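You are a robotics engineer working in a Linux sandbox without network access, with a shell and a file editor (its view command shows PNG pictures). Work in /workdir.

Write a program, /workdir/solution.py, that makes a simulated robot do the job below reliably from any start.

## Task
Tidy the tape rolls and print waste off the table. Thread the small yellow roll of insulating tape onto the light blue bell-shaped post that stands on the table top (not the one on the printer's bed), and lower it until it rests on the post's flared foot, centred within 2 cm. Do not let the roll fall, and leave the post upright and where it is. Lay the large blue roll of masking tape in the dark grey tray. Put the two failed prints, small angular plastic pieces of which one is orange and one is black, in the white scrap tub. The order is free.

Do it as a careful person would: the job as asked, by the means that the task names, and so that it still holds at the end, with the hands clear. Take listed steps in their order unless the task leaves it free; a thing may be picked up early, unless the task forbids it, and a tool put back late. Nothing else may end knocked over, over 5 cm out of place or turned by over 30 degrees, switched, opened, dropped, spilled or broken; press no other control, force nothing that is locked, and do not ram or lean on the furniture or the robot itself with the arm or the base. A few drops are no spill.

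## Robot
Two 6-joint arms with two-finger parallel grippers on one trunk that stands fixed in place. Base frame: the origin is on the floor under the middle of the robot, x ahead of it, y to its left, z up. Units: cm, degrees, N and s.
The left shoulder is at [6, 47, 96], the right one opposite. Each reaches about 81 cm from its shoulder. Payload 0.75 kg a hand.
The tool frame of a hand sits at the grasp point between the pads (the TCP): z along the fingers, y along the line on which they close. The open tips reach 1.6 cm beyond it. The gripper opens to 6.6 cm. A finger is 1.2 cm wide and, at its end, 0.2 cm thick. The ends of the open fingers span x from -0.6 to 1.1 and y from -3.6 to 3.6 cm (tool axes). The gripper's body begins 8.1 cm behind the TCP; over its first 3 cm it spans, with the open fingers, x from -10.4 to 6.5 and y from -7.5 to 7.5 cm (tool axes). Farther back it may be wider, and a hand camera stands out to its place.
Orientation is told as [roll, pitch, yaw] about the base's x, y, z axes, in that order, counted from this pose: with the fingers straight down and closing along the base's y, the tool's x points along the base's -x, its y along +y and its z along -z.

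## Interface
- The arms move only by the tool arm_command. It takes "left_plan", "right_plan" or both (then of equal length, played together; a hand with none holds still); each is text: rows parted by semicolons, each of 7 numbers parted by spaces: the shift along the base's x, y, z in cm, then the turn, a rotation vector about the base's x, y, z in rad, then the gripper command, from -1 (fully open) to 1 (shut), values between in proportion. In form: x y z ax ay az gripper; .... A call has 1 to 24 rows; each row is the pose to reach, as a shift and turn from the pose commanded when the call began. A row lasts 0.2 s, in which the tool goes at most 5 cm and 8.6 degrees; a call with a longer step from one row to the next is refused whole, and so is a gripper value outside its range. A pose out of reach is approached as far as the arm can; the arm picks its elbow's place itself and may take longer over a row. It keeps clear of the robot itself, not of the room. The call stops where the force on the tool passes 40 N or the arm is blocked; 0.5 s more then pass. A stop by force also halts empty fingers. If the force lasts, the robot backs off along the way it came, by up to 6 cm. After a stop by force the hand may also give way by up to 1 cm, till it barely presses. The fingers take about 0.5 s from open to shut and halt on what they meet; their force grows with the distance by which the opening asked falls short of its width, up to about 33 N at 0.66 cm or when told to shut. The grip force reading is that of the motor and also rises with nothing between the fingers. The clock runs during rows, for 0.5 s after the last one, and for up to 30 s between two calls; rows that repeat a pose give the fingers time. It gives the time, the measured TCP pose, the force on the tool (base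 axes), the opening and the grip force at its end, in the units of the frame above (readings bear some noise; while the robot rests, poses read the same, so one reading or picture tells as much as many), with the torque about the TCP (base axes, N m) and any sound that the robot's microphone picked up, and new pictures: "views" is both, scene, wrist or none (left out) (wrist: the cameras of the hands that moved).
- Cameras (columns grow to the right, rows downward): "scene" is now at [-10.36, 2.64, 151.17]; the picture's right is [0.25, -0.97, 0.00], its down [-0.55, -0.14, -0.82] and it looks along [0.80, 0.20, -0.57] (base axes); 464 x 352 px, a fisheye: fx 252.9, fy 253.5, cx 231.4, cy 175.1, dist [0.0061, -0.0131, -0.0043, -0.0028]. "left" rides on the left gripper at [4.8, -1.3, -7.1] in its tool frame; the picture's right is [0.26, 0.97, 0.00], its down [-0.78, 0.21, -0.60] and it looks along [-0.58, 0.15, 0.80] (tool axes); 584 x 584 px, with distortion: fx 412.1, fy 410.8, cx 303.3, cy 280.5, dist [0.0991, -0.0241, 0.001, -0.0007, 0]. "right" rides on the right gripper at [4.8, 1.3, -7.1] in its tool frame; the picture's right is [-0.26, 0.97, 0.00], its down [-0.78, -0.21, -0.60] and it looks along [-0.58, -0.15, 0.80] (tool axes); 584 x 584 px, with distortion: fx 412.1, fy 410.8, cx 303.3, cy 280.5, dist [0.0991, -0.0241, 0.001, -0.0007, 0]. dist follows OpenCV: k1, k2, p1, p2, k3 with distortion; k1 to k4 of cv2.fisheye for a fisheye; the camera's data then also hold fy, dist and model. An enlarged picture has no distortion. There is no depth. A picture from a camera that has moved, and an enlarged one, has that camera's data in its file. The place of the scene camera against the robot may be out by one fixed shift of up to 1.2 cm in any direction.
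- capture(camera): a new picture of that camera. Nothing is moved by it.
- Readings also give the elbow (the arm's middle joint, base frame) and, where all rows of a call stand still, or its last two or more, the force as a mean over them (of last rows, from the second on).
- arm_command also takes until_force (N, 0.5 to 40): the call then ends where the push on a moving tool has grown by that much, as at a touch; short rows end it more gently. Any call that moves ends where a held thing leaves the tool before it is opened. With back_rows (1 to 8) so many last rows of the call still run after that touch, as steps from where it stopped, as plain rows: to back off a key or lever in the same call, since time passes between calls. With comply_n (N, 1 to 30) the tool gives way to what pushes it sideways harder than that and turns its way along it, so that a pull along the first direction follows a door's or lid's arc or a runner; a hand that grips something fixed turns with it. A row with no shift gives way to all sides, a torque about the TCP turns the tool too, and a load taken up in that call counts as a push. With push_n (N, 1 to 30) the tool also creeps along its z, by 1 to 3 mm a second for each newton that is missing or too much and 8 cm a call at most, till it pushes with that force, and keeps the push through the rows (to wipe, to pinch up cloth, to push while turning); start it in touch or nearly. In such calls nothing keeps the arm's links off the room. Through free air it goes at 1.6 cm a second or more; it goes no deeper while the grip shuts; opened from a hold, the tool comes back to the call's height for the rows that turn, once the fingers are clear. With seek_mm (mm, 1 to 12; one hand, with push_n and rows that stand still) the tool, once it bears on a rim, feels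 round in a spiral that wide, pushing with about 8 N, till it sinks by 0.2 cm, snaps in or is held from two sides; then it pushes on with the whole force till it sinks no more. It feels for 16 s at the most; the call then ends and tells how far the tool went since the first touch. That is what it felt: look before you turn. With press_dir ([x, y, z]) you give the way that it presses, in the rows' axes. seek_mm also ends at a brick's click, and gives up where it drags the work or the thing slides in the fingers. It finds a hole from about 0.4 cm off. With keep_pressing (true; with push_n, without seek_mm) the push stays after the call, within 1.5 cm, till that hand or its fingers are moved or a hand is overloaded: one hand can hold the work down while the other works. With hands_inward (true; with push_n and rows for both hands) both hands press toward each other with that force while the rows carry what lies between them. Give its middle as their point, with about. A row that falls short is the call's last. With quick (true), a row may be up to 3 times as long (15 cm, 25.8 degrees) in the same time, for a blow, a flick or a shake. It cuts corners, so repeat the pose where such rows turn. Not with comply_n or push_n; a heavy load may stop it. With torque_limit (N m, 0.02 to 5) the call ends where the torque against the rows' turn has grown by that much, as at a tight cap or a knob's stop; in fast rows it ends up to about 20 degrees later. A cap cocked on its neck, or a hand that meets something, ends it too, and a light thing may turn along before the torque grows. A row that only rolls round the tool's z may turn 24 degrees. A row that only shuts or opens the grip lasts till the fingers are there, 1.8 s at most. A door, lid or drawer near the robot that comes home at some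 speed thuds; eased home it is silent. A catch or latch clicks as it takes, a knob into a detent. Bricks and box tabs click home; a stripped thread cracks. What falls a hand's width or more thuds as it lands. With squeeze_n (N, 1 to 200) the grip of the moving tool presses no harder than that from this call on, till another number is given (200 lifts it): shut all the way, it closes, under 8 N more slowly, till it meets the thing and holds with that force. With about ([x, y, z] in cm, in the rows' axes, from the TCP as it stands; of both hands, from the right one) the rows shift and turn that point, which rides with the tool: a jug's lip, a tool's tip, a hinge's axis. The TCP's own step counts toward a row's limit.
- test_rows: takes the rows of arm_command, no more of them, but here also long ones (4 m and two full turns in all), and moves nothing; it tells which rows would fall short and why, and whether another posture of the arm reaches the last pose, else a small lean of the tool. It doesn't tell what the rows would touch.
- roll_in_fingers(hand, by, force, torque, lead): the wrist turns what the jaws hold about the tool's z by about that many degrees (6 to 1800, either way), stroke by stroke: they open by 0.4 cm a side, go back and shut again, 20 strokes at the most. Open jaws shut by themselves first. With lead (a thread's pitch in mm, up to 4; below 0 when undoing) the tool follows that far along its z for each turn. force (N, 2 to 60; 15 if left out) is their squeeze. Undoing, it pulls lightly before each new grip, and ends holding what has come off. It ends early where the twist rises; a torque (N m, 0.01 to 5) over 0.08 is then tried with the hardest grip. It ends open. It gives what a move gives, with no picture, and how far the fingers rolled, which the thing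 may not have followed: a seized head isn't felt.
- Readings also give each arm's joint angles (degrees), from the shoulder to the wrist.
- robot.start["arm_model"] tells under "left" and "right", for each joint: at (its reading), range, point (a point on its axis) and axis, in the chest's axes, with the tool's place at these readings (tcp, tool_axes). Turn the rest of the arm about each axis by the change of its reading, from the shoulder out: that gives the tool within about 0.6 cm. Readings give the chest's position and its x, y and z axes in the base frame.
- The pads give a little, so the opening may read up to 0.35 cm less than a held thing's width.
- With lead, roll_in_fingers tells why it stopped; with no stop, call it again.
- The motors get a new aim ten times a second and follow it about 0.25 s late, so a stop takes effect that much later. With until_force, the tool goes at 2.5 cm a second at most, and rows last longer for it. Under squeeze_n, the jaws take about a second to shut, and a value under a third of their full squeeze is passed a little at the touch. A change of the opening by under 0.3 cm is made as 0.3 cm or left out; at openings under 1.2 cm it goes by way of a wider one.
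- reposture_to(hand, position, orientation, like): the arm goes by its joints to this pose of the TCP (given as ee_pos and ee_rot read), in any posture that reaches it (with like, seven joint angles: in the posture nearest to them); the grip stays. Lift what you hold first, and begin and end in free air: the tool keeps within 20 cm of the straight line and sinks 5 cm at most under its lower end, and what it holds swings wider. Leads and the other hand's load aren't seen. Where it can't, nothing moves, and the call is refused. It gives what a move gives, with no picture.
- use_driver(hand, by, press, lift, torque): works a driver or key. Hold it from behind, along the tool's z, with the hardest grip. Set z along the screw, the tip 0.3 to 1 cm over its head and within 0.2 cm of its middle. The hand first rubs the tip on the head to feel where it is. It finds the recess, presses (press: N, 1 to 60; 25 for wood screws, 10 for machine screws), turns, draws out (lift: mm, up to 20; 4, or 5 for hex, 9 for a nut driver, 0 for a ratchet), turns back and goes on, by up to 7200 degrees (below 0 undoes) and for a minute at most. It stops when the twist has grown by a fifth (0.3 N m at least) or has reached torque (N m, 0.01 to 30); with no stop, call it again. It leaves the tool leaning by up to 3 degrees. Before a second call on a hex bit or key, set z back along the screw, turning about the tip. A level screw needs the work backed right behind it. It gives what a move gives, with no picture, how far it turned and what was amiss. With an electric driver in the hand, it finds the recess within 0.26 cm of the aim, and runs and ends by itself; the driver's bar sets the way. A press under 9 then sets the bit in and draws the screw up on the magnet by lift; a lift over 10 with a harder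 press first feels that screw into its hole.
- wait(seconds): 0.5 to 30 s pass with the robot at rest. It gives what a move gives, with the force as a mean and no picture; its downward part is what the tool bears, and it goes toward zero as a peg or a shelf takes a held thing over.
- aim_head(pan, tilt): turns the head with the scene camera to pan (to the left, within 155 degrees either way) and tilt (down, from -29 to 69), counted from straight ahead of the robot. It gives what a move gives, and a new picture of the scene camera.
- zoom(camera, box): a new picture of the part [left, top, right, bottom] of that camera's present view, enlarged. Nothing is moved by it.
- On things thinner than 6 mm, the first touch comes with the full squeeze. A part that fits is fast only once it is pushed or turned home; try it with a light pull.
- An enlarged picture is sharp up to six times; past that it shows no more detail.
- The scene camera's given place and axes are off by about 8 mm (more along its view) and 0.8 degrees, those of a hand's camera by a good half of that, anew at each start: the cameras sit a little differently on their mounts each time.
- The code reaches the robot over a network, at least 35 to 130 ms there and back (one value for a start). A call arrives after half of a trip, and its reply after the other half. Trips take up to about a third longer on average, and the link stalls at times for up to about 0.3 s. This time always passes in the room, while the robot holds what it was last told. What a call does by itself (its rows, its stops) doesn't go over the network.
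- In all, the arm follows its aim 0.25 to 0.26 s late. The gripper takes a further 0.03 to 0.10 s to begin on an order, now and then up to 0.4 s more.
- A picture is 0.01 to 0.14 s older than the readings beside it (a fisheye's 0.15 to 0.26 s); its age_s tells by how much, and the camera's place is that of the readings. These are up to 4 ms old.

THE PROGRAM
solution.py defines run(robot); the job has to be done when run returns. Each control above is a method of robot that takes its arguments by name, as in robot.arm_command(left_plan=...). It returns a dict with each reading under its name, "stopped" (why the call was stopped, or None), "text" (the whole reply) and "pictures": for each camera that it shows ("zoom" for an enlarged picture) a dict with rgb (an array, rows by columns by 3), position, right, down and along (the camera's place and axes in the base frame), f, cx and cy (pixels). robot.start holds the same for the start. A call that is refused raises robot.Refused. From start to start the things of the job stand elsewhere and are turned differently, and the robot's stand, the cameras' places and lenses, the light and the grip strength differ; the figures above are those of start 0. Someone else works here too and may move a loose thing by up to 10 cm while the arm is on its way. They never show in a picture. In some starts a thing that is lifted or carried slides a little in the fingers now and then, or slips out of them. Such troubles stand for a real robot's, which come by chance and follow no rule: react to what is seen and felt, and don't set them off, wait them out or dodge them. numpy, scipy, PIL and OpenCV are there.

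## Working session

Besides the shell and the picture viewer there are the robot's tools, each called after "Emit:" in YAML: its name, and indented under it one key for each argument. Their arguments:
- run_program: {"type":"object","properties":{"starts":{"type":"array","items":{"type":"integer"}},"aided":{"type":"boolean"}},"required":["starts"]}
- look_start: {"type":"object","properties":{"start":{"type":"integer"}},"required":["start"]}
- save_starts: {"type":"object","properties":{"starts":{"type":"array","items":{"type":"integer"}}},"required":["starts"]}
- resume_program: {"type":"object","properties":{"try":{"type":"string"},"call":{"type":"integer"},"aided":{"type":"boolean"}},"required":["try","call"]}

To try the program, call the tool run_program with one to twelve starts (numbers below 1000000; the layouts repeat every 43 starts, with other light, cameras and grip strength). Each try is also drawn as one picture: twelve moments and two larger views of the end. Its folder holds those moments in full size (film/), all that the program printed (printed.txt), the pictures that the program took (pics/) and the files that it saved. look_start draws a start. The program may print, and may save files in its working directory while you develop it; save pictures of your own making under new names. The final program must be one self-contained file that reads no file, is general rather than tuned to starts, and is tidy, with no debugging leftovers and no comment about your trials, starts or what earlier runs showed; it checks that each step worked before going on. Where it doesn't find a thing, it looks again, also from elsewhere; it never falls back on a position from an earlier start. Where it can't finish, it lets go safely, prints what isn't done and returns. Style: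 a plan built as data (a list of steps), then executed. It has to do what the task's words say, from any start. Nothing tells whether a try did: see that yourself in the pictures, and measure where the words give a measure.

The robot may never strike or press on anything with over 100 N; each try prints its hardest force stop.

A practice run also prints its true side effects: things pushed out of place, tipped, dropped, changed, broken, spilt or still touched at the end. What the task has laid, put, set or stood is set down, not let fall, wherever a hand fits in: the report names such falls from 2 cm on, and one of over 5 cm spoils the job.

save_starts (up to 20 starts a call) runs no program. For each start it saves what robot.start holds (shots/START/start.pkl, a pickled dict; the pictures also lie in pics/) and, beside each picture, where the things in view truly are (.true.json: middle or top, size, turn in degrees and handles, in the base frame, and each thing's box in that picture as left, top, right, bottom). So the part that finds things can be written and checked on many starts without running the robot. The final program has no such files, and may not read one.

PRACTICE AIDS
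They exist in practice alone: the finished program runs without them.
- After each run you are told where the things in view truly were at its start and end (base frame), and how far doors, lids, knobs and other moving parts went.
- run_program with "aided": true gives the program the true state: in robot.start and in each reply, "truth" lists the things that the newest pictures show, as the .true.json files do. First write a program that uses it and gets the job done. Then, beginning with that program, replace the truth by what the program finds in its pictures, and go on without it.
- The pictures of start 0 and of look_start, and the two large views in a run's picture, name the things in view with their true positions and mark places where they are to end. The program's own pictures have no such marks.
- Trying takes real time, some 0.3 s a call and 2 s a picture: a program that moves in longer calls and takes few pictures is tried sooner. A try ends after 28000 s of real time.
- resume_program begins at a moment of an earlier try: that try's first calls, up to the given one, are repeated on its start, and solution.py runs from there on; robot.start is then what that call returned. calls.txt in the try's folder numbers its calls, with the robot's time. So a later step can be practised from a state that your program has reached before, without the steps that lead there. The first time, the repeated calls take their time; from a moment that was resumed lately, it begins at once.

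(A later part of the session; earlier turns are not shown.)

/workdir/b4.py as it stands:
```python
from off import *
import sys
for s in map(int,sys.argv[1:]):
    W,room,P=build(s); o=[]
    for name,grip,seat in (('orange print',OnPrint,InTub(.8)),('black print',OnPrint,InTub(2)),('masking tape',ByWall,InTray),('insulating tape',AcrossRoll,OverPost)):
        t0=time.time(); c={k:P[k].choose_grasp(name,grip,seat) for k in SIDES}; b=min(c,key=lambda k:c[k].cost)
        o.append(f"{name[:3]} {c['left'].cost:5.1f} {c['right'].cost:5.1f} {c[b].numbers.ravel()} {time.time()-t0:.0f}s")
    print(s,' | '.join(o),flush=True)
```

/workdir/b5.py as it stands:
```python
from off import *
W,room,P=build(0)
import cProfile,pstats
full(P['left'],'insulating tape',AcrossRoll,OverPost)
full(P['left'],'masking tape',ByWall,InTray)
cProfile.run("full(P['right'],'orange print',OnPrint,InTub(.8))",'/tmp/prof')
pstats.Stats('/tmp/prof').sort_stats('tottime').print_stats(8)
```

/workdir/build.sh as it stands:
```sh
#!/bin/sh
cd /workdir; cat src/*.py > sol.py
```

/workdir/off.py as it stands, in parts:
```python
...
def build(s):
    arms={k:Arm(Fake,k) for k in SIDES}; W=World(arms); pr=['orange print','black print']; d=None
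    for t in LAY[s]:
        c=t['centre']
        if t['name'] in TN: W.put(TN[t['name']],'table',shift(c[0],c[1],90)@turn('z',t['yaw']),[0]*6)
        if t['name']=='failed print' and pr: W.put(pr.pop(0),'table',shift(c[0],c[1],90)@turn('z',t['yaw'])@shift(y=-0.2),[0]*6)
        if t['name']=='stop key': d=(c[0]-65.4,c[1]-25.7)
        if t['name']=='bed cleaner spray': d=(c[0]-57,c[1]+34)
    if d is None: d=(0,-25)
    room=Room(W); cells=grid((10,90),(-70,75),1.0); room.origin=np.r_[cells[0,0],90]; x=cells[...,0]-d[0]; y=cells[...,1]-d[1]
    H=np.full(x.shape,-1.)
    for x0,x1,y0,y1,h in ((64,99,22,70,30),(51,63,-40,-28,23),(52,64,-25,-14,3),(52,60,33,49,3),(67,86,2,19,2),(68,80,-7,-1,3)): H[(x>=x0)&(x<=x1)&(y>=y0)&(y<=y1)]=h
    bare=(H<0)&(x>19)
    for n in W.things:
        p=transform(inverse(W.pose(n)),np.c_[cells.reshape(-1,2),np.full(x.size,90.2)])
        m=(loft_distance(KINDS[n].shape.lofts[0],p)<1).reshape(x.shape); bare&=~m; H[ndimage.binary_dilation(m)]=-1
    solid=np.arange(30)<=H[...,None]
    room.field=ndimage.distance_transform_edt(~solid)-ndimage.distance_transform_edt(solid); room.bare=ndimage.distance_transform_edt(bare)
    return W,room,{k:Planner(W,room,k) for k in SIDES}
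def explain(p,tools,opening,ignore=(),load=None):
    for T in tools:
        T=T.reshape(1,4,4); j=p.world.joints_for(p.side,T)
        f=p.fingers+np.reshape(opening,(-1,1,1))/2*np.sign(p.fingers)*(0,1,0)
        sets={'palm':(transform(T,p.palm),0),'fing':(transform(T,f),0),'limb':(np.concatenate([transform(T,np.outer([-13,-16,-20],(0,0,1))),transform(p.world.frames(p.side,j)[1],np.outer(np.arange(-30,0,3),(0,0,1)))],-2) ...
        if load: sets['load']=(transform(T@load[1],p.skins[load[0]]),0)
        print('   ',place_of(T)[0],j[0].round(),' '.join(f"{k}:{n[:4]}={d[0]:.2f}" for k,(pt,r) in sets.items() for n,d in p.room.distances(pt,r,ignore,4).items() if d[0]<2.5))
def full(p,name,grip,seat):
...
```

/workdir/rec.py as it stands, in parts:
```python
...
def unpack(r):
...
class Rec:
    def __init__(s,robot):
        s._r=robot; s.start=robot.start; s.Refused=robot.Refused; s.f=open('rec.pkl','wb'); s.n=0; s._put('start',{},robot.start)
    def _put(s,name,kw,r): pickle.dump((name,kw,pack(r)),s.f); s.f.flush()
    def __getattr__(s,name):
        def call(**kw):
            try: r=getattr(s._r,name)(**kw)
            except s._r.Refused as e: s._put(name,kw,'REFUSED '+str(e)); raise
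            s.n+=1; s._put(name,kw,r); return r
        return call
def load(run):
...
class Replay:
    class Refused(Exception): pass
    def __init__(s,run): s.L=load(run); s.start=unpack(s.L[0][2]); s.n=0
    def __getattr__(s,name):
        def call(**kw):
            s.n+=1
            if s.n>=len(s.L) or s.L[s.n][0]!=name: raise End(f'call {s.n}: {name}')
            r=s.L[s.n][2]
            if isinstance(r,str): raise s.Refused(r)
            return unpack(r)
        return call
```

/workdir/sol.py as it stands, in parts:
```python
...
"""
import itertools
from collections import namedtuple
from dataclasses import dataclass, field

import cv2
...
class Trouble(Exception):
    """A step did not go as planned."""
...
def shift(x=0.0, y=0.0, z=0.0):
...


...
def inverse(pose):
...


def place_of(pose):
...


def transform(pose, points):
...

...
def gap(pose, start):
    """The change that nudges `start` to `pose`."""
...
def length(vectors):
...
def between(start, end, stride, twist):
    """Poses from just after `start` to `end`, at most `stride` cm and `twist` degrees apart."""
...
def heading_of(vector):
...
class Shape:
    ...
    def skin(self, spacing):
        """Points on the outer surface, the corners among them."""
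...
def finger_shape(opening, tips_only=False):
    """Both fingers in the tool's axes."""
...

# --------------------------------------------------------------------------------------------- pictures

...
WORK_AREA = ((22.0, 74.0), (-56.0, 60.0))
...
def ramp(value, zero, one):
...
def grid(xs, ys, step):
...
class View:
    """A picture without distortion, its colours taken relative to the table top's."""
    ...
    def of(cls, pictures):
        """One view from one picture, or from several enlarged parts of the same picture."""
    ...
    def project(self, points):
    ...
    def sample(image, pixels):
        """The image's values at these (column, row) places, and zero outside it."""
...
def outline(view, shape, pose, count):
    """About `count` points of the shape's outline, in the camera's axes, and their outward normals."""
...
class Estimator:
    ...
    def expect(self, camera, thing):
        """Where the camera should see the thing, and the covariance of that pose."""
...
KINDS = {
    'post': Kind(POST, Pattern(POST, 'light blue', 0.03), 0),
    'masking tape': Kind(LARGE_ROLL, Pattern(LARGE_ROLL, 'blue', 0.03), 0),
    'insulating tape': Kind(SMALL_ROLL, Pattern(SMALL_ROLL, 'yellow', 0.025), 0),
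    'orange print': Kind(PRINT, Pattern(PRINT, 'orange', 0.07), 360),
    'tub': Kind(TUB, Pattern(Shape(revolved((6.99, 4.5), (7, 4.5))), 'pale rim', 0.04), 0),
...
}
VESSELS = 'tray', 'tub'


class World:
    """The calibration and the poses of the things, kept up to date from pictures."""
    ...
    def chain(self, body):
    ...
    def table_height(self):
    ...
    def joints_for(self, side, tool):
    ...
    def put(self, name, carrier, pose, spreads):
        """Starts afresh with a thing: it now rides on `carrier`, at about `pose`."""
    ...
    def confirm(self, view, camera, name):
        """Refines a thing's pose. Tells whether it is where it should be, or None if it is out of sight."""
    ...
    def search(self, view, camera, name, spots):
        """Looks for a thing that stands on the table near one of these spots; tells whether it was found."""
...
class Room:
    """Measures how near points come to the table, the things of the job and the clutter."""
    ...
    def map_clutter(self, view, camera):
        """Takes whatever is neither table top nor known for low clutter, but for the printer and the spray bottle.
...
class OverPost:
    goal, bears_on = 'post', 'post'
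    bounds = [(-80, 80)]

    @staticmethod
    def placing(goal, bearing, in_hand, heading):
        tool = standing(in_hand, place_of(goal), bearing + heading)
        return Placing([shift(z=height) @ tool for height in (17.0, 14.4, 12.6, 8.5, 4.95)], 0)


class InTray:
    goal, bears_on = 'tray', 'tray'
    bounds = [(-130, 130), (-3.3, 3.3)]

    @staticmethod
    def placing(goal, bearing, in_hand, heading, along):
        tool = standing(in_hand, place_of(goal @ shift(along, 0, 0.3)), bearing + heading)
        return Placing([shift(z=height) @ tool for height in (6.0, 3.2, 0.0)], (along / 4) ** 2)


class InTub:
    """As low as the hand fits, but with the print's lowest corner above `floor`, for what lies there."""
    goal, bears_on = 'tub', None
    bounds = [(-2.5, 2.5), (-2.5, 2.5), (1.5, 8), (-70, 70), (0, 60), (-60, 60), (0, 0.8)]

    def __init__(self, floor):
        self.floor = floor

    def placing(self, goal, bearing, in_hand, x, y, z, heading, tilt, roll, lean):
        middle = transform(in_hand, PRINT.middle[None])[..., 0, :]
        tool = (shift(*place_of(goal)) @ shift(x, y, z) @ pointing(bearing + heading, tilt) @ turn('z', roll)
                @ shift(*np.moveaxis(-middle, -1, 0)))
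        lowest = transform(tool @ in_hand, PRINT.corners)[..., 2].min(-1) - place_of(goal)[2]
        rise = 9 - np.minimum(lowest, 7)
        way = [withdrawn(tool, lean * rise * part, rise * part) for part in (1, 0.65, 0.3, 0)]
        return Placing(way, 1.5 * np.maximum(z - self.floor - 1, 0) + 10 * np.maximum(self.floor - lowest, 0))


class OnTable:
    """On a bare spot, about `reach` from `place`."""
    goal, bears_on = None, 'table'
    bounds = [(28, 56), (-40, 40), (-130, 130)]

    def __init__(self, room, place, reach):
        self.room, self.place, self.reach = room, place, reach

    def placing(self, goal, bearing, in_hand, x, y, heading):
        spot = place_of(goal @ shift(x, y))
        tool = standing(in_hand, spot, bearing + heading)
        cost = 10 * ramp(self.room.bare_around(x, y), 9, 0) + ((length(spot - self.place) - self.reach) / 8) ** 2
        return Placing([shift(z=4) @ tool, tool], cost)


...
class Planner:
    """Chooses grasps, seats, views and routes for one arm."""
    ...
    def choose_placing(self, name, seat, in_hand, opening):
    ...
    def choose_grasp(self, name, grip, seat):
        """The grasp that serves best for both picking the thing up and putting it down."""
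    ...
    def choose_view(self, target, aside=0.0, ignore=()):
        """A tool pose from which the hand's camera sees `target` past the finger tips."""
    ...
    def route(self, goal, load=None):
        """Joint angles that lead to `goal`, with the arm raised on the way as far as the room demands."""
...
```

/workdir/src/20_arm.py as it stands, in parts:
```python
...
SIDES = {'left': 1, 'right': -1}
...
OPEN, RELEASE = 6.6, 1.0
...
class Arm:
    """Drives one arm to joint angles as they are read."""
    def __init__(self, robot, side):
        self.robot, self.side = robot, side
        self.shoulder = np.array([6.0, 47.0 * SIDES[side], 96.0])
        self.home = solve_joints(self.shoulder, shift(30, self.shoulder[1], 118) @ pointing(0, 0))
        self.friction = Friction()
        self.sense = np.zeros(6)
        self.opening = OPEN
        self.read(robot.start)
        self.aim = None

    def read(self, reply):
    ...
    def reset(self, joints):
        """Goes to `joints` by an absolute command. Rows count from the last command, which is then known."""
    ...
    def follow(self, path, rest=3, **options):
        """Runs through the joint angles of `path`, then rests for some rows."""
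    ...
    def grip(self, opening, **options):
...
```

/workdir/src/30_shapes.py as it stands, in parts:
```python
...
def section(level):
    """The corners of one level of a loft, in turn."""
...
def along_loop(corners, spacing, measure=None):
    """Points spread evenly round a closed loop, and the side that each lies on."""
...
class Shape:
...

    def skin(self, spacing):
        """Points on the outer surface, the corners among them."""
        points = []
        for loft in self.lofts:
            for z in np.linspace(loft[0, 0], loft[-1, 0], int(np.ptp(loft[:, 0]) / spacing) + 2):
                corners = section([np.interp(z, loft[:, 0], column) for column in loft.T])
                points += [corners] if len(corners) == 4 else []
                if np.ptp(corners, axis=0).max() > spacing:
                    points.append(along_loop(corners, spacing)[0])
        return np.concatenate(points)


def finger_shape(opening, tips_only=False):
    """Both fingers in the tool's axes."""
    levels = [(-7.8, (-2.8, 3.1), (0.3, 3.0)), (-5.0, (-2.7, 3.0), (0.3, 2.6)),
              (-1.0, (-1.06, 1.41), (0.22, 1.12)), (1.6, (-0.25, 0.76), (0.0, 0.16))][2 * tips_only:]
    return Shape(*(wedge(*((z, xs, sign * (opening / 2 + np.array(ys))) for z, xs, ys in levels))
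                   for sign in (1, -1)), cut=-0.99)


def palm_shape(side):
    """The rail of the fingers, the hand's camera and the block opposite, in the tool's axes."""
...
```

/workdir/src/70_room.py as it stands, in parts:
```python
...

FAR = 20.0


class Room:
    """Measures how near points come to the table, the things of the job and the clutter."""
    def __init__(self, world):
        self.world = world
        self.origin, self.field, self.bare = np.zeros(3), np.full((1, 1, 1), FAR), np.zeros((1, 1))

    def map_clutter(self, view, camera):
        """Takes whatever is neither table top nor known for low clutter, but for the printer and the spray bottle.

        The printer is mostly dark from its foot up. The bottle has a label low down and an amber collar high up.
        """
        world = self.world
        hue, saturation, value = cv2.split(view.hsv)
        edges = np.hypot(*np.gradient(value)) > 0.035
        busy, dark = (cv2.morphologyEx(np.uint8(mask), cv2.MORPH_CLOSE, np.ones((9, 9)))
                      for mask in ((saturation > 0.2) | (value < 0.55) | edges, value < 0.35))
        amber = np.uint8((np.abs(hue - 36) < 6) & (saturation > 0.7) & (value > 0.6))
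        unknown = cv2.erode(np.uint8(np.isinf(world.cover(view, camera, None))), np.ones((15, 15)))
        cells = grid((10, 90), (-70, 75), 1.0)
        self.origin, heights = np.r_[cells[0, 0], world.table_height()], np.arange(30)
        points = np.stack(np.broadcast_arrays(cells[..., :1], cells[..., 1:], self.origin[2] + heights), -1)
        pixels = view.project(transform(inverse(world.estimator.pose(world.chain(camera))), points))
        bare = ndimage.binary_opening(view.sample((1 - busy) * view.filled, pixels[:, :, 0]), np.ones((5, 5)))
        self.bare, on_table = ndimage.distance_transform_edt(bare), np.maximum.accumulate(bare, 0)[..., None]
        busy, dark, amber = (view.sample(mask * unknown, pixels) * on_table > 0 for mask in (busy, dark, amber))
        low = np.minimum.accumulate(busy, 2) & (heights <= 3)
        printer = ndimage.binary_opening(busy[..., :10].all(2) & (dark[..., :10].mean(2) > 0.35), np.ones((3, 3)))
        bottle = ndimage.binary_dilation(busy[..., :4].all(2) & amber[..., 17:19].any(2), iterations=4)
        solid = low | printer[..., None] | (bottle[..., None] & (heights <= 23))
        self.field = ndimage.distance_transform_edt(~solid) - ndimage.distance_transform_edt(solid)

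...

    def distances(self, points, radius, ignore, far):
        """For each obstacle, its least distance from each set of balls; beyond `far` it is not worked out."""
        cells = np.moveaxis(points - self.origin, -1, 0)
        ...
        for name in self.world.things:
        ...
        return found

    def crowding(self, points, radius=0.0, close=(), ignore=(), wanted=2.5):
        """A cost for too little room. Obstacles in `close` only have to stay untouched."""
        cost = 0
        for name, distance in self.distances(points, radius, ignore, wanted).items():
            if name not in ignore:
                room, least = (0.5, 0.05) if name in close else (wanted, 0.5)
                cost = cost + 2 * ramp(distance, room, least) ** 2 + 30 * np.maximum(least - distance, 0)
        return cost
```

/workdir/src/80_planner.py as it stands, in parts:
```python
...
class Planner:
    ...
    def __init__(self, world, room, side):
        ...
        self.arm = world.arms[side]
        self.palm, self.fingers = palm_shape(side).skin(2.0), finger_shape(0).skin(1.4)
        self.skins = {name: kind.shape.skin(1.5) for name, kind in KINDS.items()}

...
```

```bash
cd /workdir; python3 - <<'EOF'
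s=open('src/70_room.py').read()
old=s[s.index("    def distances"):s.index("    def crowding")]
new='''    def distances(self, points, ignore, far):
        """For each obstacle, its least distance from each set of points. Beyond `far` it is not worked out."""
        cells = np.moveaxis((points - self.origin + 0.5).astype(int), -1, 0)
        found = {'table': points[..., 2].min(-1) - self.world.table_height(),
                 'clutter': self.field.take(np.ravel_multi_index(cells, self.field.shape, 'clip')).min(-1) - 0.5}
        squares = np.einsum('...i,...i', points, points)
        for name, body in self.world.things.items():
            if name not in ignore and body.carrier == 'table':
                shape, pose = KINDS[name].shape, self.world.pose(name)
                centre = transform(pose, shape.middle[None])[0]
                near = squares - points @ (2 * centre) < (shape.size / 2 + far) ** 2 - centre @ centre
                if near.any():
                    distance = np.full(near.shape, np.inf)
                    distance[near] = shape.distance(transform(inverse(pose), points[near]))
                    found[name] = distance.min(-1)
        return found

'''
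s=s.replace(old,new)
s=s.replace('''        cost = 0
        for name, distance in self.distances(points, radius, ignore, wanted).items():
            if name not in ignore:
                room, least = (0.5, 0.05) if name in close else (wanted, 0.5)
                cost = cost + 2 * ramp(distance, room, least) ** 2 + 30 * np.maximum(least - distance, 0)
''','''        cost = 0
        for name, distance in self.distances(points, ignore, wanted + radius).items():
            if name not in ignore:
                room, least = np.add(radius, (0.5, 0.05) if name in close else (wanted, 0.5))
                cost = cost + 2 * ramp(distance, room, least) ** 2 + 30 * np.maximum(least - distance, 0)
''').replace("\nFAR = 20.0\n\n","").replace("np.full((1, 1, 1), FAR)","np.full((1, 1, 1), np.inf)").replace("np.arange(30)","np.arange(40)")
s=s.replace("solid = low | printer[..., None] | (bottle[..., None] & (heights <= 23))","solid = low | (printer[..., None] & (heights <= 35)) | (bottle[..., None] & (heights <= 23))")
s=s.replace('"""A cost for too little room.','"""A cost for too little room round sets of balls.')
open('src/70_room.py','w').write(s)
s=open('src/80_planner.py').read()
s=s.replace("finger_shape(0).skin(1.4)","finger_shape(0.01).skin(1.4)")
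open('src/80_planner.py','w').write(s)
s=open('off.py').read()
s=s.replace("p.room.distances(pt,r,ignore,4).items() if d[0]<2.5","p.room.distances(pt,ignore,7).items() if d[0]-r<2.5").replace("{d[0]:.2f}","{d[0]-r:.2f}").replace("np.arange(30)<=H","np.arange(40)<=H")
open('off.py','w').write(s)
EOF
./build.sh; python3 b5.py | cut -c1-220
```

```text
left insulating tape 1.0 [ 0.1 25.5  0.2]
    [32.  24.8 96.2] [-41.  -3. 118.   0.  40.  -0.] 
    [32.3 24.6 92.3] [-41.   1. 121.   0.  32.  -0.] fing:tabl=0.49 fing:insu=0.53
    [33.9 23.1 92.2] [-41.   6. 117.   0.  32.  -0.] fing:tabl=0.39 fing:insu=0.21
    [ 31.3  10.  109.2] [-56.  12.  76.   0.  67.  -0.] 
    [ 31.3  10.  106.6] [-56.  12.  81.   0.  62.  -0.] fing:post=2.32 load:post=1.98
    [ 31.3  10.  104.8] [-56.  12.  84.   0.  58.  -0.] fing:post=1.75 load:post=1.54
    [ 31.3  10.  100.7] [-56.  13.  90.   0.  51.  -0.] fing:post=1.75 load:post=1.54
    [31.3 10.  97.1] [-56.  15.  95.   0.  44.  -0.] palm:post=1.47 fing:post=1.75 load:post=1.41
left masking tape 0.8 [ 8.8 21.9  0.4 24.1 -0.6]
    [37.4 44.1 96.3] [ -5.  -7. 119.   0.  46.  -1.] fing:mask=2.07
    [37.4 44.1 92.3] [ -5.  -3. 124.   0.  37.  -1.] fing:tabl=0.57 fing:mask=0.74
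    [59.7 15.5 98.6] [-33.  57.  24.   8.  79. -22.] 
    [59.7 15.5 95.8] [-33.  56.  31.   8.  72. -23.] fing:tray=2.40 load:tray=0.70
    [59.7 15.5 92.6] [-33.  56.  37.   9.  66. -24.] fing:tabl=0.87 fing:tray=0.57 load:tabl=0.30 load:tray=-0.00
right orange print 3.6 [  3.9   2.7   1.   -0.1   0.6   3.7  -5.2  37.9 -46.5   0.6]
    [ 27.6 -12.3  97.1] [59. 23. 81. -3. 76. 90.] 
    [ 28.  -12.5  93.1] [59. 25. 86. -3. 69. 90.] fing:tabl=1.48 fing:oran=0.65
    [ 60.1 -11.1 103.7] [ 34.  48.  36.  -2.  58. -43.] load:tub=2.07
    [ 60.6  -9.5 101. ] [ 35.  52.  35.  -3.  56. -42.] fing:tub=1.96 load:tub=0.48
    [61.2 -7.9 98.3] [ 36.  56.  32.  -4.  54. -40.] fing:tub=0.62 load:tub=1.13
    [61.6 -6.5 95.9] [ 37.  60.  29.  -4.  53. -39.] fing:tub=0.34 load:tabl=1.20 load:tub=0.58
Fri Dec 25 05:09:16 2026    /tmp/prof

         1512775 function calls (1512711 primitive calls) in 2.961 seconds

   Ordered by: internal time
   List reduced from 281 to 8 due to restriction <8>

   ncalls  tottime  percall  cumtime  percall filename:lineno(function)
      427    0.615    0.001    2.298    0.005 /workdir/sol.py:809(distances)
     1270    0.332    0.000    0.588    0.000 /workdir/sol.py:250(loft_distance)
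     4291    0.257    0.000    0.266    0.000 /workdir/sol.py:57(transform)
     6350    0.233    0.000    0.233    0.000 {built-in method numpy._core._multiarray_umath.interp}
    19610    0.134    0.000    0.241    0.000 /workdir/sol.py:34(turn)
      427    0.112    0.000    0.112    0.000 {built-in method numpy._core._multiarray_umath.c_einsum}
     6288    0.085    0.000    0.253    0.000 /workdir/sol.py:61(nudge)
     3144    0.070    0.000    0.571    0.000 /workdir/sol.py:103(arm_frames)
```

```bash
cd /workdir; python3 - <<'EOF'
s=open('src/30_shapes.py').read()
old=s[s.index("    def skin"):s.index("def finger_shape")]
new='''    def skin(self, spacing, rise):
        """Points on the outer surface, on levels at most `rise` apart; the corners are among them."""
        points = []
        for loft in self.lofts:
            for z in np.linspace(loft[0, 0], loft[-1, 0], int(np.ptp(loft[:, 0]) / rise) + 2):
                corners = section([np.interp(z, loft[:, 0], column) for column in loft.T])
                points += [corners] if len(corners) == 4 else []
                if np.ptp(corners, axis=0).max() > spacing:
                    points.append(along_loop(corners, spacing)[0])
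        return np.concatenate(points)


'''
s=s.replace(old,new); open('src/30_shapes.py','w').write(s)
s=open('src/80_planner.py').read()
s=s.replace("palm_shape(side).skin(2.0), finger_shape(0.01).skin(1.4)","palm_shape(side).skin(2.0, 2.0), finger_shape(0.01).skin(6.0, 0.45)").replace("kind.shape.skin(1.5)","kind.shape.skin(1.0, 1.0)")
open('src/80_planner.py','w').write(s)
EOF
./build.sh; export OMP_NUM_THREADS=1 OPENBLAS_NUM_THREADS=1; sed -i 's/ {time.time()-t0:.0f}s//; s/{c\[b\].numbers.ravel()}/{c[b].numbers.ravel()[:2].round(0 if grip!=OnPrint else 1).astype(int)}/' b4.py; (python3 b4.py $(seq 0 21) > /tmp/o1 &  python3 b4.py $(seq 22 42) > /tmp/o2; wait); cat /tmp/o1 /tmp/o2
```

```text
0 ora   8.0   4.8 [1 5] | bla   6.2   2.6 [1 9] | mas   0.8 874.1 [ 9 22] | ins   1.0 126.0 [ 0 26]
1 ora   3.9   2.5 [1 8] | bla   7.3   1.4 [ 1 24] | mas   0.6 1240.4 [ 7 14] | ins   1.0 450.4 [ 0 26]
2 ora   8.6   4.8 [ 1 12] | bla  29.0   4.7 [ 1 27] | mas   1.0 1234.9 [-7 27] | ins   1.0 233.3 [ 0 26]
3 ora 1109.2   0.7 [1 2] | bla 1633.2   0.5 [1 2] | mas 237.8 167.8 [-18  48] | ins 346.7   1.0 [ 0 26]
4 ora  25.7   1.7 [1 9] | bla 367.7   0.9 [ 1 16] | mas   1.2 271.1 [ 8 30] | ins   1.0   1.0 [ 3 25]
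5 ora 1167.6   0.9 [3 6] | bla 1188.4   0.5 [3 0] | mas 237.9   5.4 [-18  47] | ins 190.5   1.0 [ 0 26]
6 ora   9.6   4.5 [1 7] | bla   7.9   2.7 [ 1 20] | mas   0.6 1309.6 [ 8 14] | ins   1.0 194.7 [ 0 26]
7 ora   5.0   4.4 [ 1 28] | bla   4.6   3.2 [3 9] | mas   0.6 1136.9 [ 6 14] | ins   1.0  89.3 [ 0 26]
8 ora 992.1   2.9 [ 3 12] | bla 1270.2   1.9 [ 1 13] | mas 256.4 334.1 [-66  48] | ins  16.6   1.1 [-38  28]
9 ora  10.9   2.9 [ 1 17] | bla  21.3   1.5 [ 1 27] | mas   0.4 861.9 [10  3] | ins   1.0   5.6 [ 0 26]
10 ora   5.2   8.0 [ 3 25] | bla   4.5   3.8 [ 1 11] | mas   0.6 1005.1 [ 7 14] | ins   1.0 449.2 [ 0 26]
11 ora   9.9   2.2 [1 3] | bla  87.2   1.2 [ 1 21] | mas   0.9 217.5 [ 9 22] | ins   1.0   1.0 [ 0 26]
12 ora   7.5   4.5 [ 1 31] | bla   7.9   2.6 [1 6] | mas   0.4 1177.8 [8 5] | ins   1.0 269.8 [ 0 26]
13 ora  14.2   2.8 [ 3 15] | bla 310.6   1.3 [ 1 24] | mas   1.2 613.5 [ 7 31] | ins   1.3   1.0 [ 0 31]
14 ora 701.0   1.3 [ 3 13] | bla 929.8   1.3 [ 1 16] | mas   3.4 209.4 [ 3 42] | ins   1.8   1.9 [ 1 45]
15 ora  29.3   9.8 [ 2 20] | bla   4.0   5.2 [ 1 35] | mas   0.4 1483.2 [-10   0] | ins   1.0 293.8 [ 0 26]
16 ora  45.1   3.7 [3 9] | bla 147.9   3.0 [ 3 32] | mas   0.6 974.4 [-7 16] | ins   1.0 372.1 [ 0 29]
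17 ora 365.6   2.8 [ 3 24] | bla 534.4   1.3 [ 1 21] | mas   1.9   1.8 [-17  39] | ins   1.3   1.0 [-15  23]
18 ora 411.1   2.6 [ 1 15] | bla 603.2   1.0 [ 1 19] | mas   7.7 437.1 [38 47] | ins   2.1   1.5 [ 0 41]
19 ora   7.6   4.5 [ 1 27] | bla  59.6   2.9 [3 4] | mas   1.8 525.2 [ 6 34] | ins   3.7  53.8 [-72  18]
20 ora  65.9   3.2 [ 3 41] | bla 200.9   1.3 [ 3 16] | mas   0.8 941.0 [ 7 22] | ins   1.0   1.0 [ 0 26]
21 ora   6.8   2.5 [3 9] | bla   9.7   1.2 [ 1 22] | mas   0.8 899.8 [ 8 22] | ins   1.0 291.3 [ 0 26]
22 ora 878.9   1.3 [ 3 12] | bla 831.6   1.2 [ 1 16] | mas   8.6   1.9 [18 38] | ins 147.1   1.1 [-41  24]
23 ora   9.9   1.6 [ 1 18] | bla 298.7   2.0 [ 1 20] | mas   1.2 314.5 [ 7 30] | ins   1.0   1.0 [-8 24]
24 ora 297.6   2.8 [ 3 10] | bla 621.8   1.3 [ 3 16] | mas   2.0 506.6 [-6 39] | ins   1.0  69.1 [ 0 26]
25 ora  11.2   4.9 [ 3 26] | bla   4.5   4.1 [1 6] | mas   0.6 900.9 [ 9 14] | ins   1.0 392.2 [-19  24]
26 ora   4.7   4.9 [ 1 12] | bla   5.4   4.1 [ 1 11] | mas   0.4 943.6 [-9  3] | ins   1.1 986.8 [24 24]
27 ora   8.9   2.0 [ 1 18] | bla 296.1   1.4 [ 1 19] | mas   1.2 359.8 [ 7 30] | ins   1.0   1.4 [-5 25]
28 ora   8.9   2.0 [ 1 16] | bla 320.6   1.2 [ 3 17] | mas   1.2 514.0 [ 7 30] | ins   1.0   1.3 [-2 25]
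29 ora  79.7   1.9 [ 1 16] | bla   7.2   1.5 [ 1 21] | mas   1.2 330.4 [ 6 30] | ins   1.0   1.4 [ 0 26]
30 ora 511.0   1.0 [1 6] | bla 867.2   0.5 [1 8] | mas   6.2 356.8 [-46  47] | ins 103.7   1.0 [-19  25]
31 ora   4.7   3.6 [1 5] | bla   3.2   2.0 [ 1 12] | mas   0.6 973.9 [10 14] | ins   1.0 226.3 [ 0 26]
32 ora  53.8   3.4 [1 7] | bla 290.8   1.7 [ 1 16] | mas   1.2 227.0 [ 8 31] | ins   1.5   1.1 [-9 32]
33 ora 981.5   1.2 [1 1] | bla 1397.7   0.5 [3 0] | mas 238.0 105.7 [-18  48] | ins   2.7   1.1 [-32  24]
34 ora  98.9   1.6 [ 3 10] | bla 245.9   1.1 [ 3 17] | mas   4.0 104.0 [-3 43] | ins   1.8   1.7 [ 0 44]
35 ora 352.1   1.1 [ 3 12] | bla 748.8   1.0 [3 5] | mas   7.7 549.9 [72 46] | ins 210.2   1.0 [ 0 26]
36 ora 740.9   1.3 [3 7] | bla 817.6   1.2 [ 1 24] | mas   6.4 410.5 [48 47] | ins 261.7   1.0 [ 0 26]
37 ora 726.0   1.2 [ 3 11] | bla 837.8   0.8 [ 1 14] | mas   7.7 312.0 [74 46] | ins   2.5   1.0 [ 0 26]
38 ora 727.6   1.1 [ 1 15] | bla 1304.2   0.9 [ 1 16] | mas 248.6 329.0 [ 8 48] | ins   1.6   1.1 [ 0 35]
39 ora   4.5   5.1 [ 3 14] | bla   8.4   3.5 [ 3 12] | mas   0.6 957.7 [ 7 14] | ins   1.0 286.1 [ 0 26]
40 ora 1319.0   0.8 [3 4] | bla 1390.3   0.5 [3 3] | mas 237.7  35.5 [-18  48] | ins 275.0   1.0 [ 0 26]
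41 ora 446.2   3.8 [ 1 12] | bla 584.6   2.8 [ 3 18] | mas   1.2 192.4 [ 8 30] | ins   1.0   1.0 [ 1 27]
42 ora   6.1   4.1 [1 8] | bla 206.2   2.4 [3 9] | mas   0.8 1020.9 [ 7 22] | ins   1.0 253.2 [ 0 26]
```

```bash
cd /workdir; cat >> src/60_world.py <<'EOF'

    def track(self, view, camera, name):
        """Measures anew how a thing sits in the fingers, where it may have slid."""
        pose = self.pose(name)
        for slack in (1, 4):
            self.put(name, camera.carrier, pose, slack * SLIDE)
            there = self.confirm(view, camera, name)
            if there is not False:
                return there
        return False

    def update(self, view, camera):
        """Refines all that is in view. Tells for each thing whether it was seen, or None if it could not be."""
        self.estimator.time += 1
        if camera.carrier in self.arms and self.arms[camera.carrier].width > OPEN - 0.1:
            self.confirm(view, camera, 'fingers')
        seen = dict.fromkeys(KINDS)
        for name, body in sorted(self.things.items(), key=lambda entry: entry[1].carrier == 'table'):
            if body.carrier == camera.carrier:
                seen[name] = self.track(view, camera, name)
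            elif body.carrier == 'table':
                seen[name] = self.confirm(view, camera, name)
        for name in [name for name in seen if seen[name] is False and self.things[name].carrier == 'table']:
            nearby = place_of(self.pose(name))[:2] + grid((-9, 10), (-9, 10), 9).reshape(-1, 2)
            seen[name] = self.search(view, camera, name, nearby)
        return seen
EOF
python3 - <<'EOF'
s=open('/workdir/src/60_world.py').read()
s=s.replace("VESSELS = 'tray', 'tub'\n","VESSELS = 'tray', 'tub'\nSLIDE = np.array([0.25, 0.25, 0.25, 3, 3, 3])\n")
open('/workdir/src/60_world.py','w').write(s)
s=open('/workdir/src/80_planner.py').read()
s=s.replace("goal, bears_on = 'post', 'post'","goal, bears_on, tolerance = 'post', 'post', 0.3").replace("goal, bears_on = 'tray', 'tray'","goal, bears_on, tolerance = 'tray', 'tray', 0.35").replace("goal, bears_on = 'tub', None","goal, bears_on, tolerance = 'tub', None, 0.6").replace("goal, bears_on = None, 'table'","goal, bears_on, tolerance = None, 'table', 0.6")
open('/workdir/src/80_planner.py','w').write(s)
s=open('/workdir/src/20_arm.py').read()
s=s.replace("shift(30, self.shoulder[1], 118)","shift(25, self.shoulder[1], 118)")
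open('/workdir/src/20_arm.py','w').write(s)
EOF
cat > src/90_hand.py <<'EOF'


# ------------------------------------------------------------------------------------------------ skills

EASY, FEASIBLE = 6.0, 25.0


class Hand:
    """Looks, picks and puts down with one arm."""

    def __init__(self, robot, world, room, side):
        self.robot, self.world, self.side = robot, world, side
        self.arm, self.planner = world.arms[side], Planner(world, room, side)
        self.load, self.load_width = None, 0.0
        self.way_back = []

    def tool(self):
        return self.world.tool(self.side)

    def in_hand(self):
        return inverse(self.tool()) @ self.world.pose(self.load)

    def view(self):
        picture = self.robot.capture(camera=self.side)['pictures'][self.side]
        return View.of([picture]), self.world.camera(self.side, picture)

    def look(self):
        return self.world.update(*self.view())

    def move(self, path):
        self.arm.follow(path)
        if self.load and self.arm.width < 0.5 * self.load_width:
            raise Trouble(f'the {self.load} has left the fingers')

    def travel(self, tool):
        self.move(self.planner.route(self.world.joints_for(self.side, tool), self.load))

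    def slide(self, tool):
        self.move(self.world.joints_for(self.side, between(self.tool(), tool, 0.7, 3)))

    def park(self):
        if np.abs(self.arm.joints - self.arm.home).max() > 5:
            self.move(self.planner.route(self.arm.home, self.load))

    def inspect(self, name):
        for aside in (0, 40, -40):
            middle = transform(self.world.pose(name), KINDS[name].shape.middle[None])[0]
            self.travel(self.planner.choose_view(middle, aside, (name,)))
            if self.look()[name]:
                return
        raise Trouble(f'the {name} is not where it was')

    def watch(self, name, way):
        """Takes a picture, makes sure that it leaves the way much the same, and tells whether `name` was seen."""
        before = way()[-1]
        seen = self.look().get(name)
        change = gap(way()[-1], before)
        if seen is False or length(change[:3]) > 2 or length(change[3:]) > 12:
            raise Trouble(f'the way to the {name or "table"} has changed')
        return seen

    def approach(self, name, way, tolerance):
        """Goes along a way that is worked out anew after each picture; a stage that ends amiss is done again."""
        for stage in range(1, len(way())):
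            self.way_back = way()[:stage]
            for _ in range(4):
                self.slide(way()[stage])
                self.watch(name, way)
                if length(place_of(way()[stage]) - place_of(self.tool())) < tolerance:
                    break
                self.slide(way()[stage - 1])
            else:
                raise Trouble(f'the {self.side} hand does not get to the {name or "table"}')

    def withdraw(self):
        while self.way_back:
            self.slide(self.way_back.pop())

    def pick(self, name, grip, seat):
        for sight in filter(None, (seat.goal, name)):
            self.inspect(sight)
        choice = self.planner.choose_grasp(name, grip, seat)
        if choice.cost > FEASIBLE:
            raise Trouble(f'the {self.side} hand has no room for the {name}')

        def way():
            return [tool[0] for tool in self.planner.grasp(name, grip, choice.numbers).way]

        grasp = self.planner.grasp(name, grip, choice.numbers)
        self.travel(way()[0])
        if not self.watch(name, way):
            raise Trouble(f'the {name} is out of sight')
        self.arm.grip(np.max(grasp.opening))
        self.approach(name, way, 0.3)
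        self.arm.grip(0)
        if abs(self.arm.width - np.max(grasp.width)) > 0.2 + 0.25 * np.max(grasp.width):
            self.arm.grip(np.max(grasp.opening))
            raise Trouble(f'the fingers missed the {name}')
        self.world.put(name, self.side, self.world.pose(name), SLIDE)
        self.load, self.load_width = name, self.arm.width
        self.way_back = [shift(z=4) @ self.tool()]
        self.withdraw()
        self.look()

    def put_down(self, seat):
        name, opening = self.load, min(self.arm.width + RELEASE, OPEN)
        choice = self.planner.choose_placing(name, seat, self.in_hand(), opening)
        if choice.cost > FEASIBLE:
            raise Trouble(f'the {self.side} hand has no room to put the {name} down')

        def way():
            return [tool[0] for tool in self.planner.placing(seat, self.in_hand(), choice.numbers).way]

        self.travel(way()[0])
        self.watch(seat.goal, way)
        self.approach(seat.goal, way, seat.tolerance)
        self.world.put(name, 'table', self.world.pose(name), SLIDE)
        self.load = None
        self.arm.grip(opening)
        self.withdraw()
        self.arm.grip(OPEN)

    def recover(self):
        """Backs out of wherever the hand is, and notes a lost load."""
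        if self.load and self.arm.width < 0.5 * self.load_width:
            del self.world.things[self.load]
            self.load = None
        for _ in range(3):
            with suppress(Trouble):
                self.withdraw()
        if not self.load:
            self.arm.grip(OPEN)
            self.park()
EOF
cat > src/95_job.py <<'EOF'


# ----------------------------------------------------------------------------------------------- the job

Step = namedtuple('Step', 'thing grip seat')
PLAN = [
    Step('orange print', OnPrint, InTub(floor=0.8)),
    Step('black print', OnPrint, InTub(floor=2.0)),
    Step('masking tape', ByWall, InTray),
    Step('insulating tape', AcrossRoll, OverPost),
]
SURVEY_BOXES = [48, 112, 178, 242], [159, 108, 304, 253], [286, 112, 416, 242]
EVERYWHERE = grid(*WORK_AREA, 9).reshape(-1, 2) + 4


class Job:
    def __init__(self, robot):
        self.robot = robot
        self.world = World({side: Arm(robot, side) for side in SIDES})
        self.room = Room(self.world)
        self.hands = [Hand(robot, self.world, self.room, side) for side in SIDES]
        self.binned = set()

    def prepare(self):
        for hand in self.hands:
            hand.arm.reset(hand.arm.home)
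        self.robot.aim_head(pan=0, tilt=45)
        self.survey()

    def survey(self):
        pictures = [self.robot.zoom(camera='scene', box=box)['pictures']['zoom'] for box in SURVEY_BOXES]
        world, view, camera = self.world, View.of(pictures), self.world.camera('head', pictures[0])
        for name, seen in world.update(view, camera).items():
            if seen is False:
                del world.things[name]
            if name not in world.things and name not in self.binned:
                world.search(view, camera, name, EVERYWHERE)
        self.room.map_clutter(view, camera)

    def carry_out(self, step):
        hand = next((hand for hand in self.hands if hand.load), None)
        if hand is None:
            costs = [hand.planner.choose_grasp(*step).cost for hand in self.hands]
            hand = self.hands[np.argmin(costs)]
            for other in self.hands:
                if other is not hand:
                    other.park()
            hand.pick(*step)
        hand.put_down(step.seat)
        if step.seat.goal == 'tub':
            del self.world.things[step.thing]
            self.binned.add(step.thing)
            hand.inspect('tub')
        else:
            hand.inspect(step.thing)


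def run(robot):
    job = Job(robot)
    job.prepare()
    for step in PLAN:
        for _ in range(2):
            try:
                job.carry_out(step)
                break
            except Trouble as trouble:
                print(trouble)
                for hand in job.hands:
                    hand.recover()
                job.survey()
    for hand in job.hands:
        hand.park()
EOF
python3 - <<'EOF'
s=open('/workdir/src/10_head.py').read()
s=s.replace("import itertools\nfrom collections import namedtuple\nfrom dataclasses import dataclass, field\n","from collections import namedtuple\nfrom contextlib import suppress\n")
open('/workdir/src/10_head.py','w').write(s)
EOF
cat > spy.py <<'EOF'
"""dev only: logs what the program does to log.txt, and draws each look"""
import sol,numpy as np,cv2,time,sys,os
from sol import *
TN={'post':'light blue printed post','masking tape':'masking tape','insulating tape':'insulating tape','orange print':'failed print','black print':'failed print','tub':'scrap tub','tray':'finished parts tray'}
class S: f=None; rb=None; truth=[]; n=0; last=[]; out='.'; t0=time.time(); draw=True
def f2(a,d=2): return '['+' '.join(f'{x:.{d}f}' for x in np.ravel(a))+']'
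def log(*a): print(f'{S.rb.n:3d}',*a,file=S.f,flush=True)
def err(W,name):
    T=W.pose(name); c=transform(T,np.array([[0,0.2,1.25] if 'print' in name else KINDS[name].shape.middle]))[0]
    ts=[t for t in S.rb.truth if t['name']==TN[name]]
    if not ts: return None
    t=min(ts,key=lambda t:length(np.array(t['centre'])-c))
    return c-t['centre']
def wrap(cls,name,after=None,before=None):
    f=getattr(cls,name)
    def g(self,*a,**k):
        if before: before(self,*a,**k)
        r=f(self,*a,**k)
        if after: after(self,r,*a,**k)
        return r
    setattr(cls,name,g)
_fit=sol.fit_outline
def fit_spy(view,clear,pattern,pose,expected,cov):
    f=_fit(view,clear,pattern,pose,expected,cov); S.last.append((clear,pattern,pose,expected,f)); return f
sol.fit_outline=fit_spy
def draw(im,view,shape,pose,col,clear):
    P,n=outline(view,shape,pose,160); uv=view.project(P)
    for u,o in zip(uv,view.sample(clear,uv)):
        if abs(u).max()<5000: cv2.circle(im,tuple(np.int32(u*4).tolist()),4,col if o else (128,128,0),-1,shift=2)
def canvas(view):
    if not hasattr(view,'im'): view.im=np.clip(view.colours*180,0,255).astype(np.uint8); view.notes=[]
    return view.im
def save(view):
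    if S.draw: os.makedirs(f'{S.out}/looks',exist_ok=True); cv2.imwrite(f'{S.out}/looks/{S.rb.n:03d}.jpg',canvas(view)[...,::-1])
def after_confirm(W,ok,view,cam,name):
    im=canvas(view)
    if S.last:
        c,p,st,ex,f=S.last[-1]; draw(im,view,p.shape,f.pose if f else st,(0,255,0) if ok else (255,0,0),c)
        view.notes.append(f"{name[:4]}{'+' if ok else ' NO'}"+(f"{f.support:.2f}/{f.surprise:.0f}" if f else ''))
def after_search(W,ok,view,cam,name,spots):
    im=canvas(view); sup=max([l[4].support for l in S.last if l[4]] or [0])
    if ok: draw(im,view,KINDS[name].pattern.shape,W.estimator.expect(W.chain(cam),W.chain(W.things[name]))[0],(0,255,255),np.ones_like(view.filled))
    log('   search',name,ok,f'{sup:.2f}',f2(place_of(W.pose(name)),1)+f' yaw {heading_of(W.pose(name)[:3,0]):.0f}' if ok else ''); save(view)
def after_update(W,seen,view,cam):
    canvas(view); save(view); o=''
    held=[n for n,b in W.things.items() if b.carrier!='table']
    if held:
        n=held[0]; g={'masking tape':'tray','insulating tape':'post'}.get(n,'tub'); ih=inverse(W.tool(W.things[n].carrier))@W.pose(n)
        o=f' inhand {f2(place_of(ih))} up {f2(ih[:3,2])}'
        if g in W.things:
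            e1,e2=err(W,n),err(W,g)
            if e1 is not None and e2 is not None: o+=' relerr '+f2(e1-e2)
    log('  look',cam.carrier[0],' '.join(view.notes)+o)
clear=lambda *a,**k:S.last.clear()
wrap(World,'confirm',after_confirm,clear); wrap(World,'search',after_search,clear); wrap(World,'update',after_update)
def moved(tag):
    def after(h,r,tool): e=gap(h.tool(),tool); log(' ',tag,h.side[0],f2(place_of(tool),1),'err',f2(e[:3]),f'{length(e[3:]):.1f}deg q',f2(h.arm.joints,0),f'w {h.arm.width:.2f}')
    return after
wrap(Hand,'travel',moved('travel')); wrap(Hand,'slide',moved('slide'))
wrap(Arm,'grip',lambda a,r,o,**k:log('  grip',f'{o:.1f} -> {a.width:.2f}'))
wrap(Planner,'choose_grasp',lambda p,r,name,*a:log('grasp',p.side,name,f'{r.cost:.1f}',f2(r.numbers,1)))
wrap(Planner,'choose_placing',lambda p,r,name,*a:log('placing',p.side,name,f'{r.cost:.1f}',f2(r.numbers,1)))
for n in ('inspect','recover','park'): wrap(Hand,n,before=lambda h,*a,n=n:log(n,h.side,*a))
_ti=Trouble.__init__
def ti(self,*a): _ti(self,*a); log('TROUBLE',*a)
Trouble.__init__=ti
def go(rb,out='.',fn=None):
    S.rb=rb; S.out=out; S.f=open(f'{out}/log.txt','w'); t0=time.time()
    try: (fn or sol.run)(rb)
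    finally: log(f'end real {time.time()-t0:.0f}s cpu {time.process_time():.0f}s')
EOF
python3 - <<'EOF'
s=open('/workdir/rec.py').read()
s=s.replace("s.n=0; s._put('start'","s.n=0; s.truth=[]; s._put('start'").replace("s.n+=1; s._put(name,kw,r); return r","s.n+=1; s._put(name,kw,r); s.truth=r.get('truth') or s.truth; return r")
s=s.replace("s.start=unpack(s.L[0][2]); s.n=0","s.start=unpack(s.L[0][2]); s.n=0; s.truth=[]").replace("            return unpack(r)\n        return call","            s.truth=r.get('truth') or s.truth\n            return unpack(r)\n        return call")
open('/workdir/rec.py','w').write(s)
EOF
cat > dev_solution.py <<'EOF'
import sys; sys.path.insert(0,'/workdir')
import spy
from rec import Rec
def run(robot):
    spy.go(Rec(robot))
EOF
cp dev_solution.py solution.py; ./build.sh; python3 -c "import spy"
```

```text
(no output)
```

Emit:
run_program:
  starts: [1]
  aided: true

```text
start 1: the program ran to its end; ended at 121 s after 93 calls; force stops 0; side effects: print is still touched; picture: runs/012_start1/film.png
truly, at the start (base frame, cm): insulating tape middle [42.0, 25.9, 90.9], turned -178.0 degrees; light blue printed post middle [40.1, 14.8, 96.9], turned -90.0 degrees; masking tape middle [45.0, 42.2, 91.2], turned 0.0 degrees; finished parts tray middle [58.5, 15.5, 91.4], turned -88.0 degrees; failed print middle [32.7, -4.5, 91.3], turned 5.0 degrees; scrap tub middle [51.7, -1.4, 93.5], turned 1.0 degrees; failed print middle [36.2, -13.3, 91.3], turned -80.0 degrees; bed cleaner spray trigger middle [55.5, -31.7, 108.0], turned to -0.0 degrees (shut 0.0, open 20.0); bed cleaner spray middle [57.0, -29.0, 101.2], turned 60.0 degrees; stop key middle [65.4, 30.7, 106.1], slid to -0.0 (shut 0.0, open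 0.3); feed key middle [65.4, 30.7, 103.0], slid to -0.0 (shut 0.0, open 0.3); print key middle [65.4, 34.3, 106.1], slid to -0.0 (shut 0.0, open 0.3); home key middle [65.4, 30.7, 99.9], slid to -0.0 (shut 0.0, open 0.3); heat key middle [65.4, 34.3, 103.0], slid to -0.0 (shut 0.0, open 0.3); bed key middle [65.4, 34.3, 99.9], slid to -0.0 (shut 0.0, open 0.3); printer power switch middle [65.2, 34.3, 96.7], turned to 14.0 degrees (shut -14.0, open 14.0)
truly, at the end (base frame, cm): insulating tape middle [42.0, 25.9, 90.9], turned -178.0 degrees; light blue printed post middle [40.1, 14.8, 96.9], turned -90.0 degrees; masking tape middle [45.0, 42.2, 91.2], turned 0.0 degrees; finished parts tray middle [58.5, 15.5, 91.4], turned -88.0 degrees; failed print middle [24.1, -48.2, 116.2], turned -94.0 degrees; scrap tub middle [51.7, -1.4, 93.5], turned 1.0 degrees; failed print middle [36.2, -13.3, 91.3], turned -80.0 degrees; bed cleaner spray trigger middle [55.5, -31.7, 108.0], turned to -0.0 degrees (shut 0.0, open 20.0); bed cleaner spray middle [57.0, -29.0, 101.2], turned 60.0 degrees; pliers middle [57.3, 46.0, 90.8], turned 82.0 degrees; print key middle [65.4, 34.3, 106.1], slid to -0.0 (shut 0.0, open 0.3); heat key middle [65.4, 34.3, 103.0], slid to -0.0 (shut 0.0, open 0.3)
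truly, parts that move: bed cleaner spray trigger turns from 0 (shut) to 20 (open) degrees: -0 at the start, -0 to -0 on the way, -0 at the end; stop key slides from 0 (shut) to 3 (open) mm: -0 at the start, -0 to -0 on the way, -0 at the end; feed key slides from 0 (shut) to 3 (open) mm: -0 at the start, -0 to -0 on the way, -0 at the end; print key slides from 0 (shut) to 3 (open) mm: -0 at the start, -0 to -0 on the way, -0 at the end; home key slides from 0 (shut) to 3 (open) mm: -0 at the start, -0 to -0 on the way, -0 at the end; heat key slides from 0 (shut) to 3 (open) mm: -0 at the start, -0 to -0 on the way, -0 at the end; bed key slides from 0 (shut) to 3 (open) mm: -0 at the start, -0 to -0 on the way, -0 at the end; printer power switch turns from -14 (shut) to 14 (open) degrees: 14 at the start, 14 to 14 on the way, 14 at the end
the way to the tub has changed
the way to the tub has changed
the way to the tub has changed
the way to the tub has changed
the right hand has no room to put the orange print down
the right hand has no room to put the orange print down
the right hand has no room to put the orange print down
the right hand has no room to put the orange print down
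```

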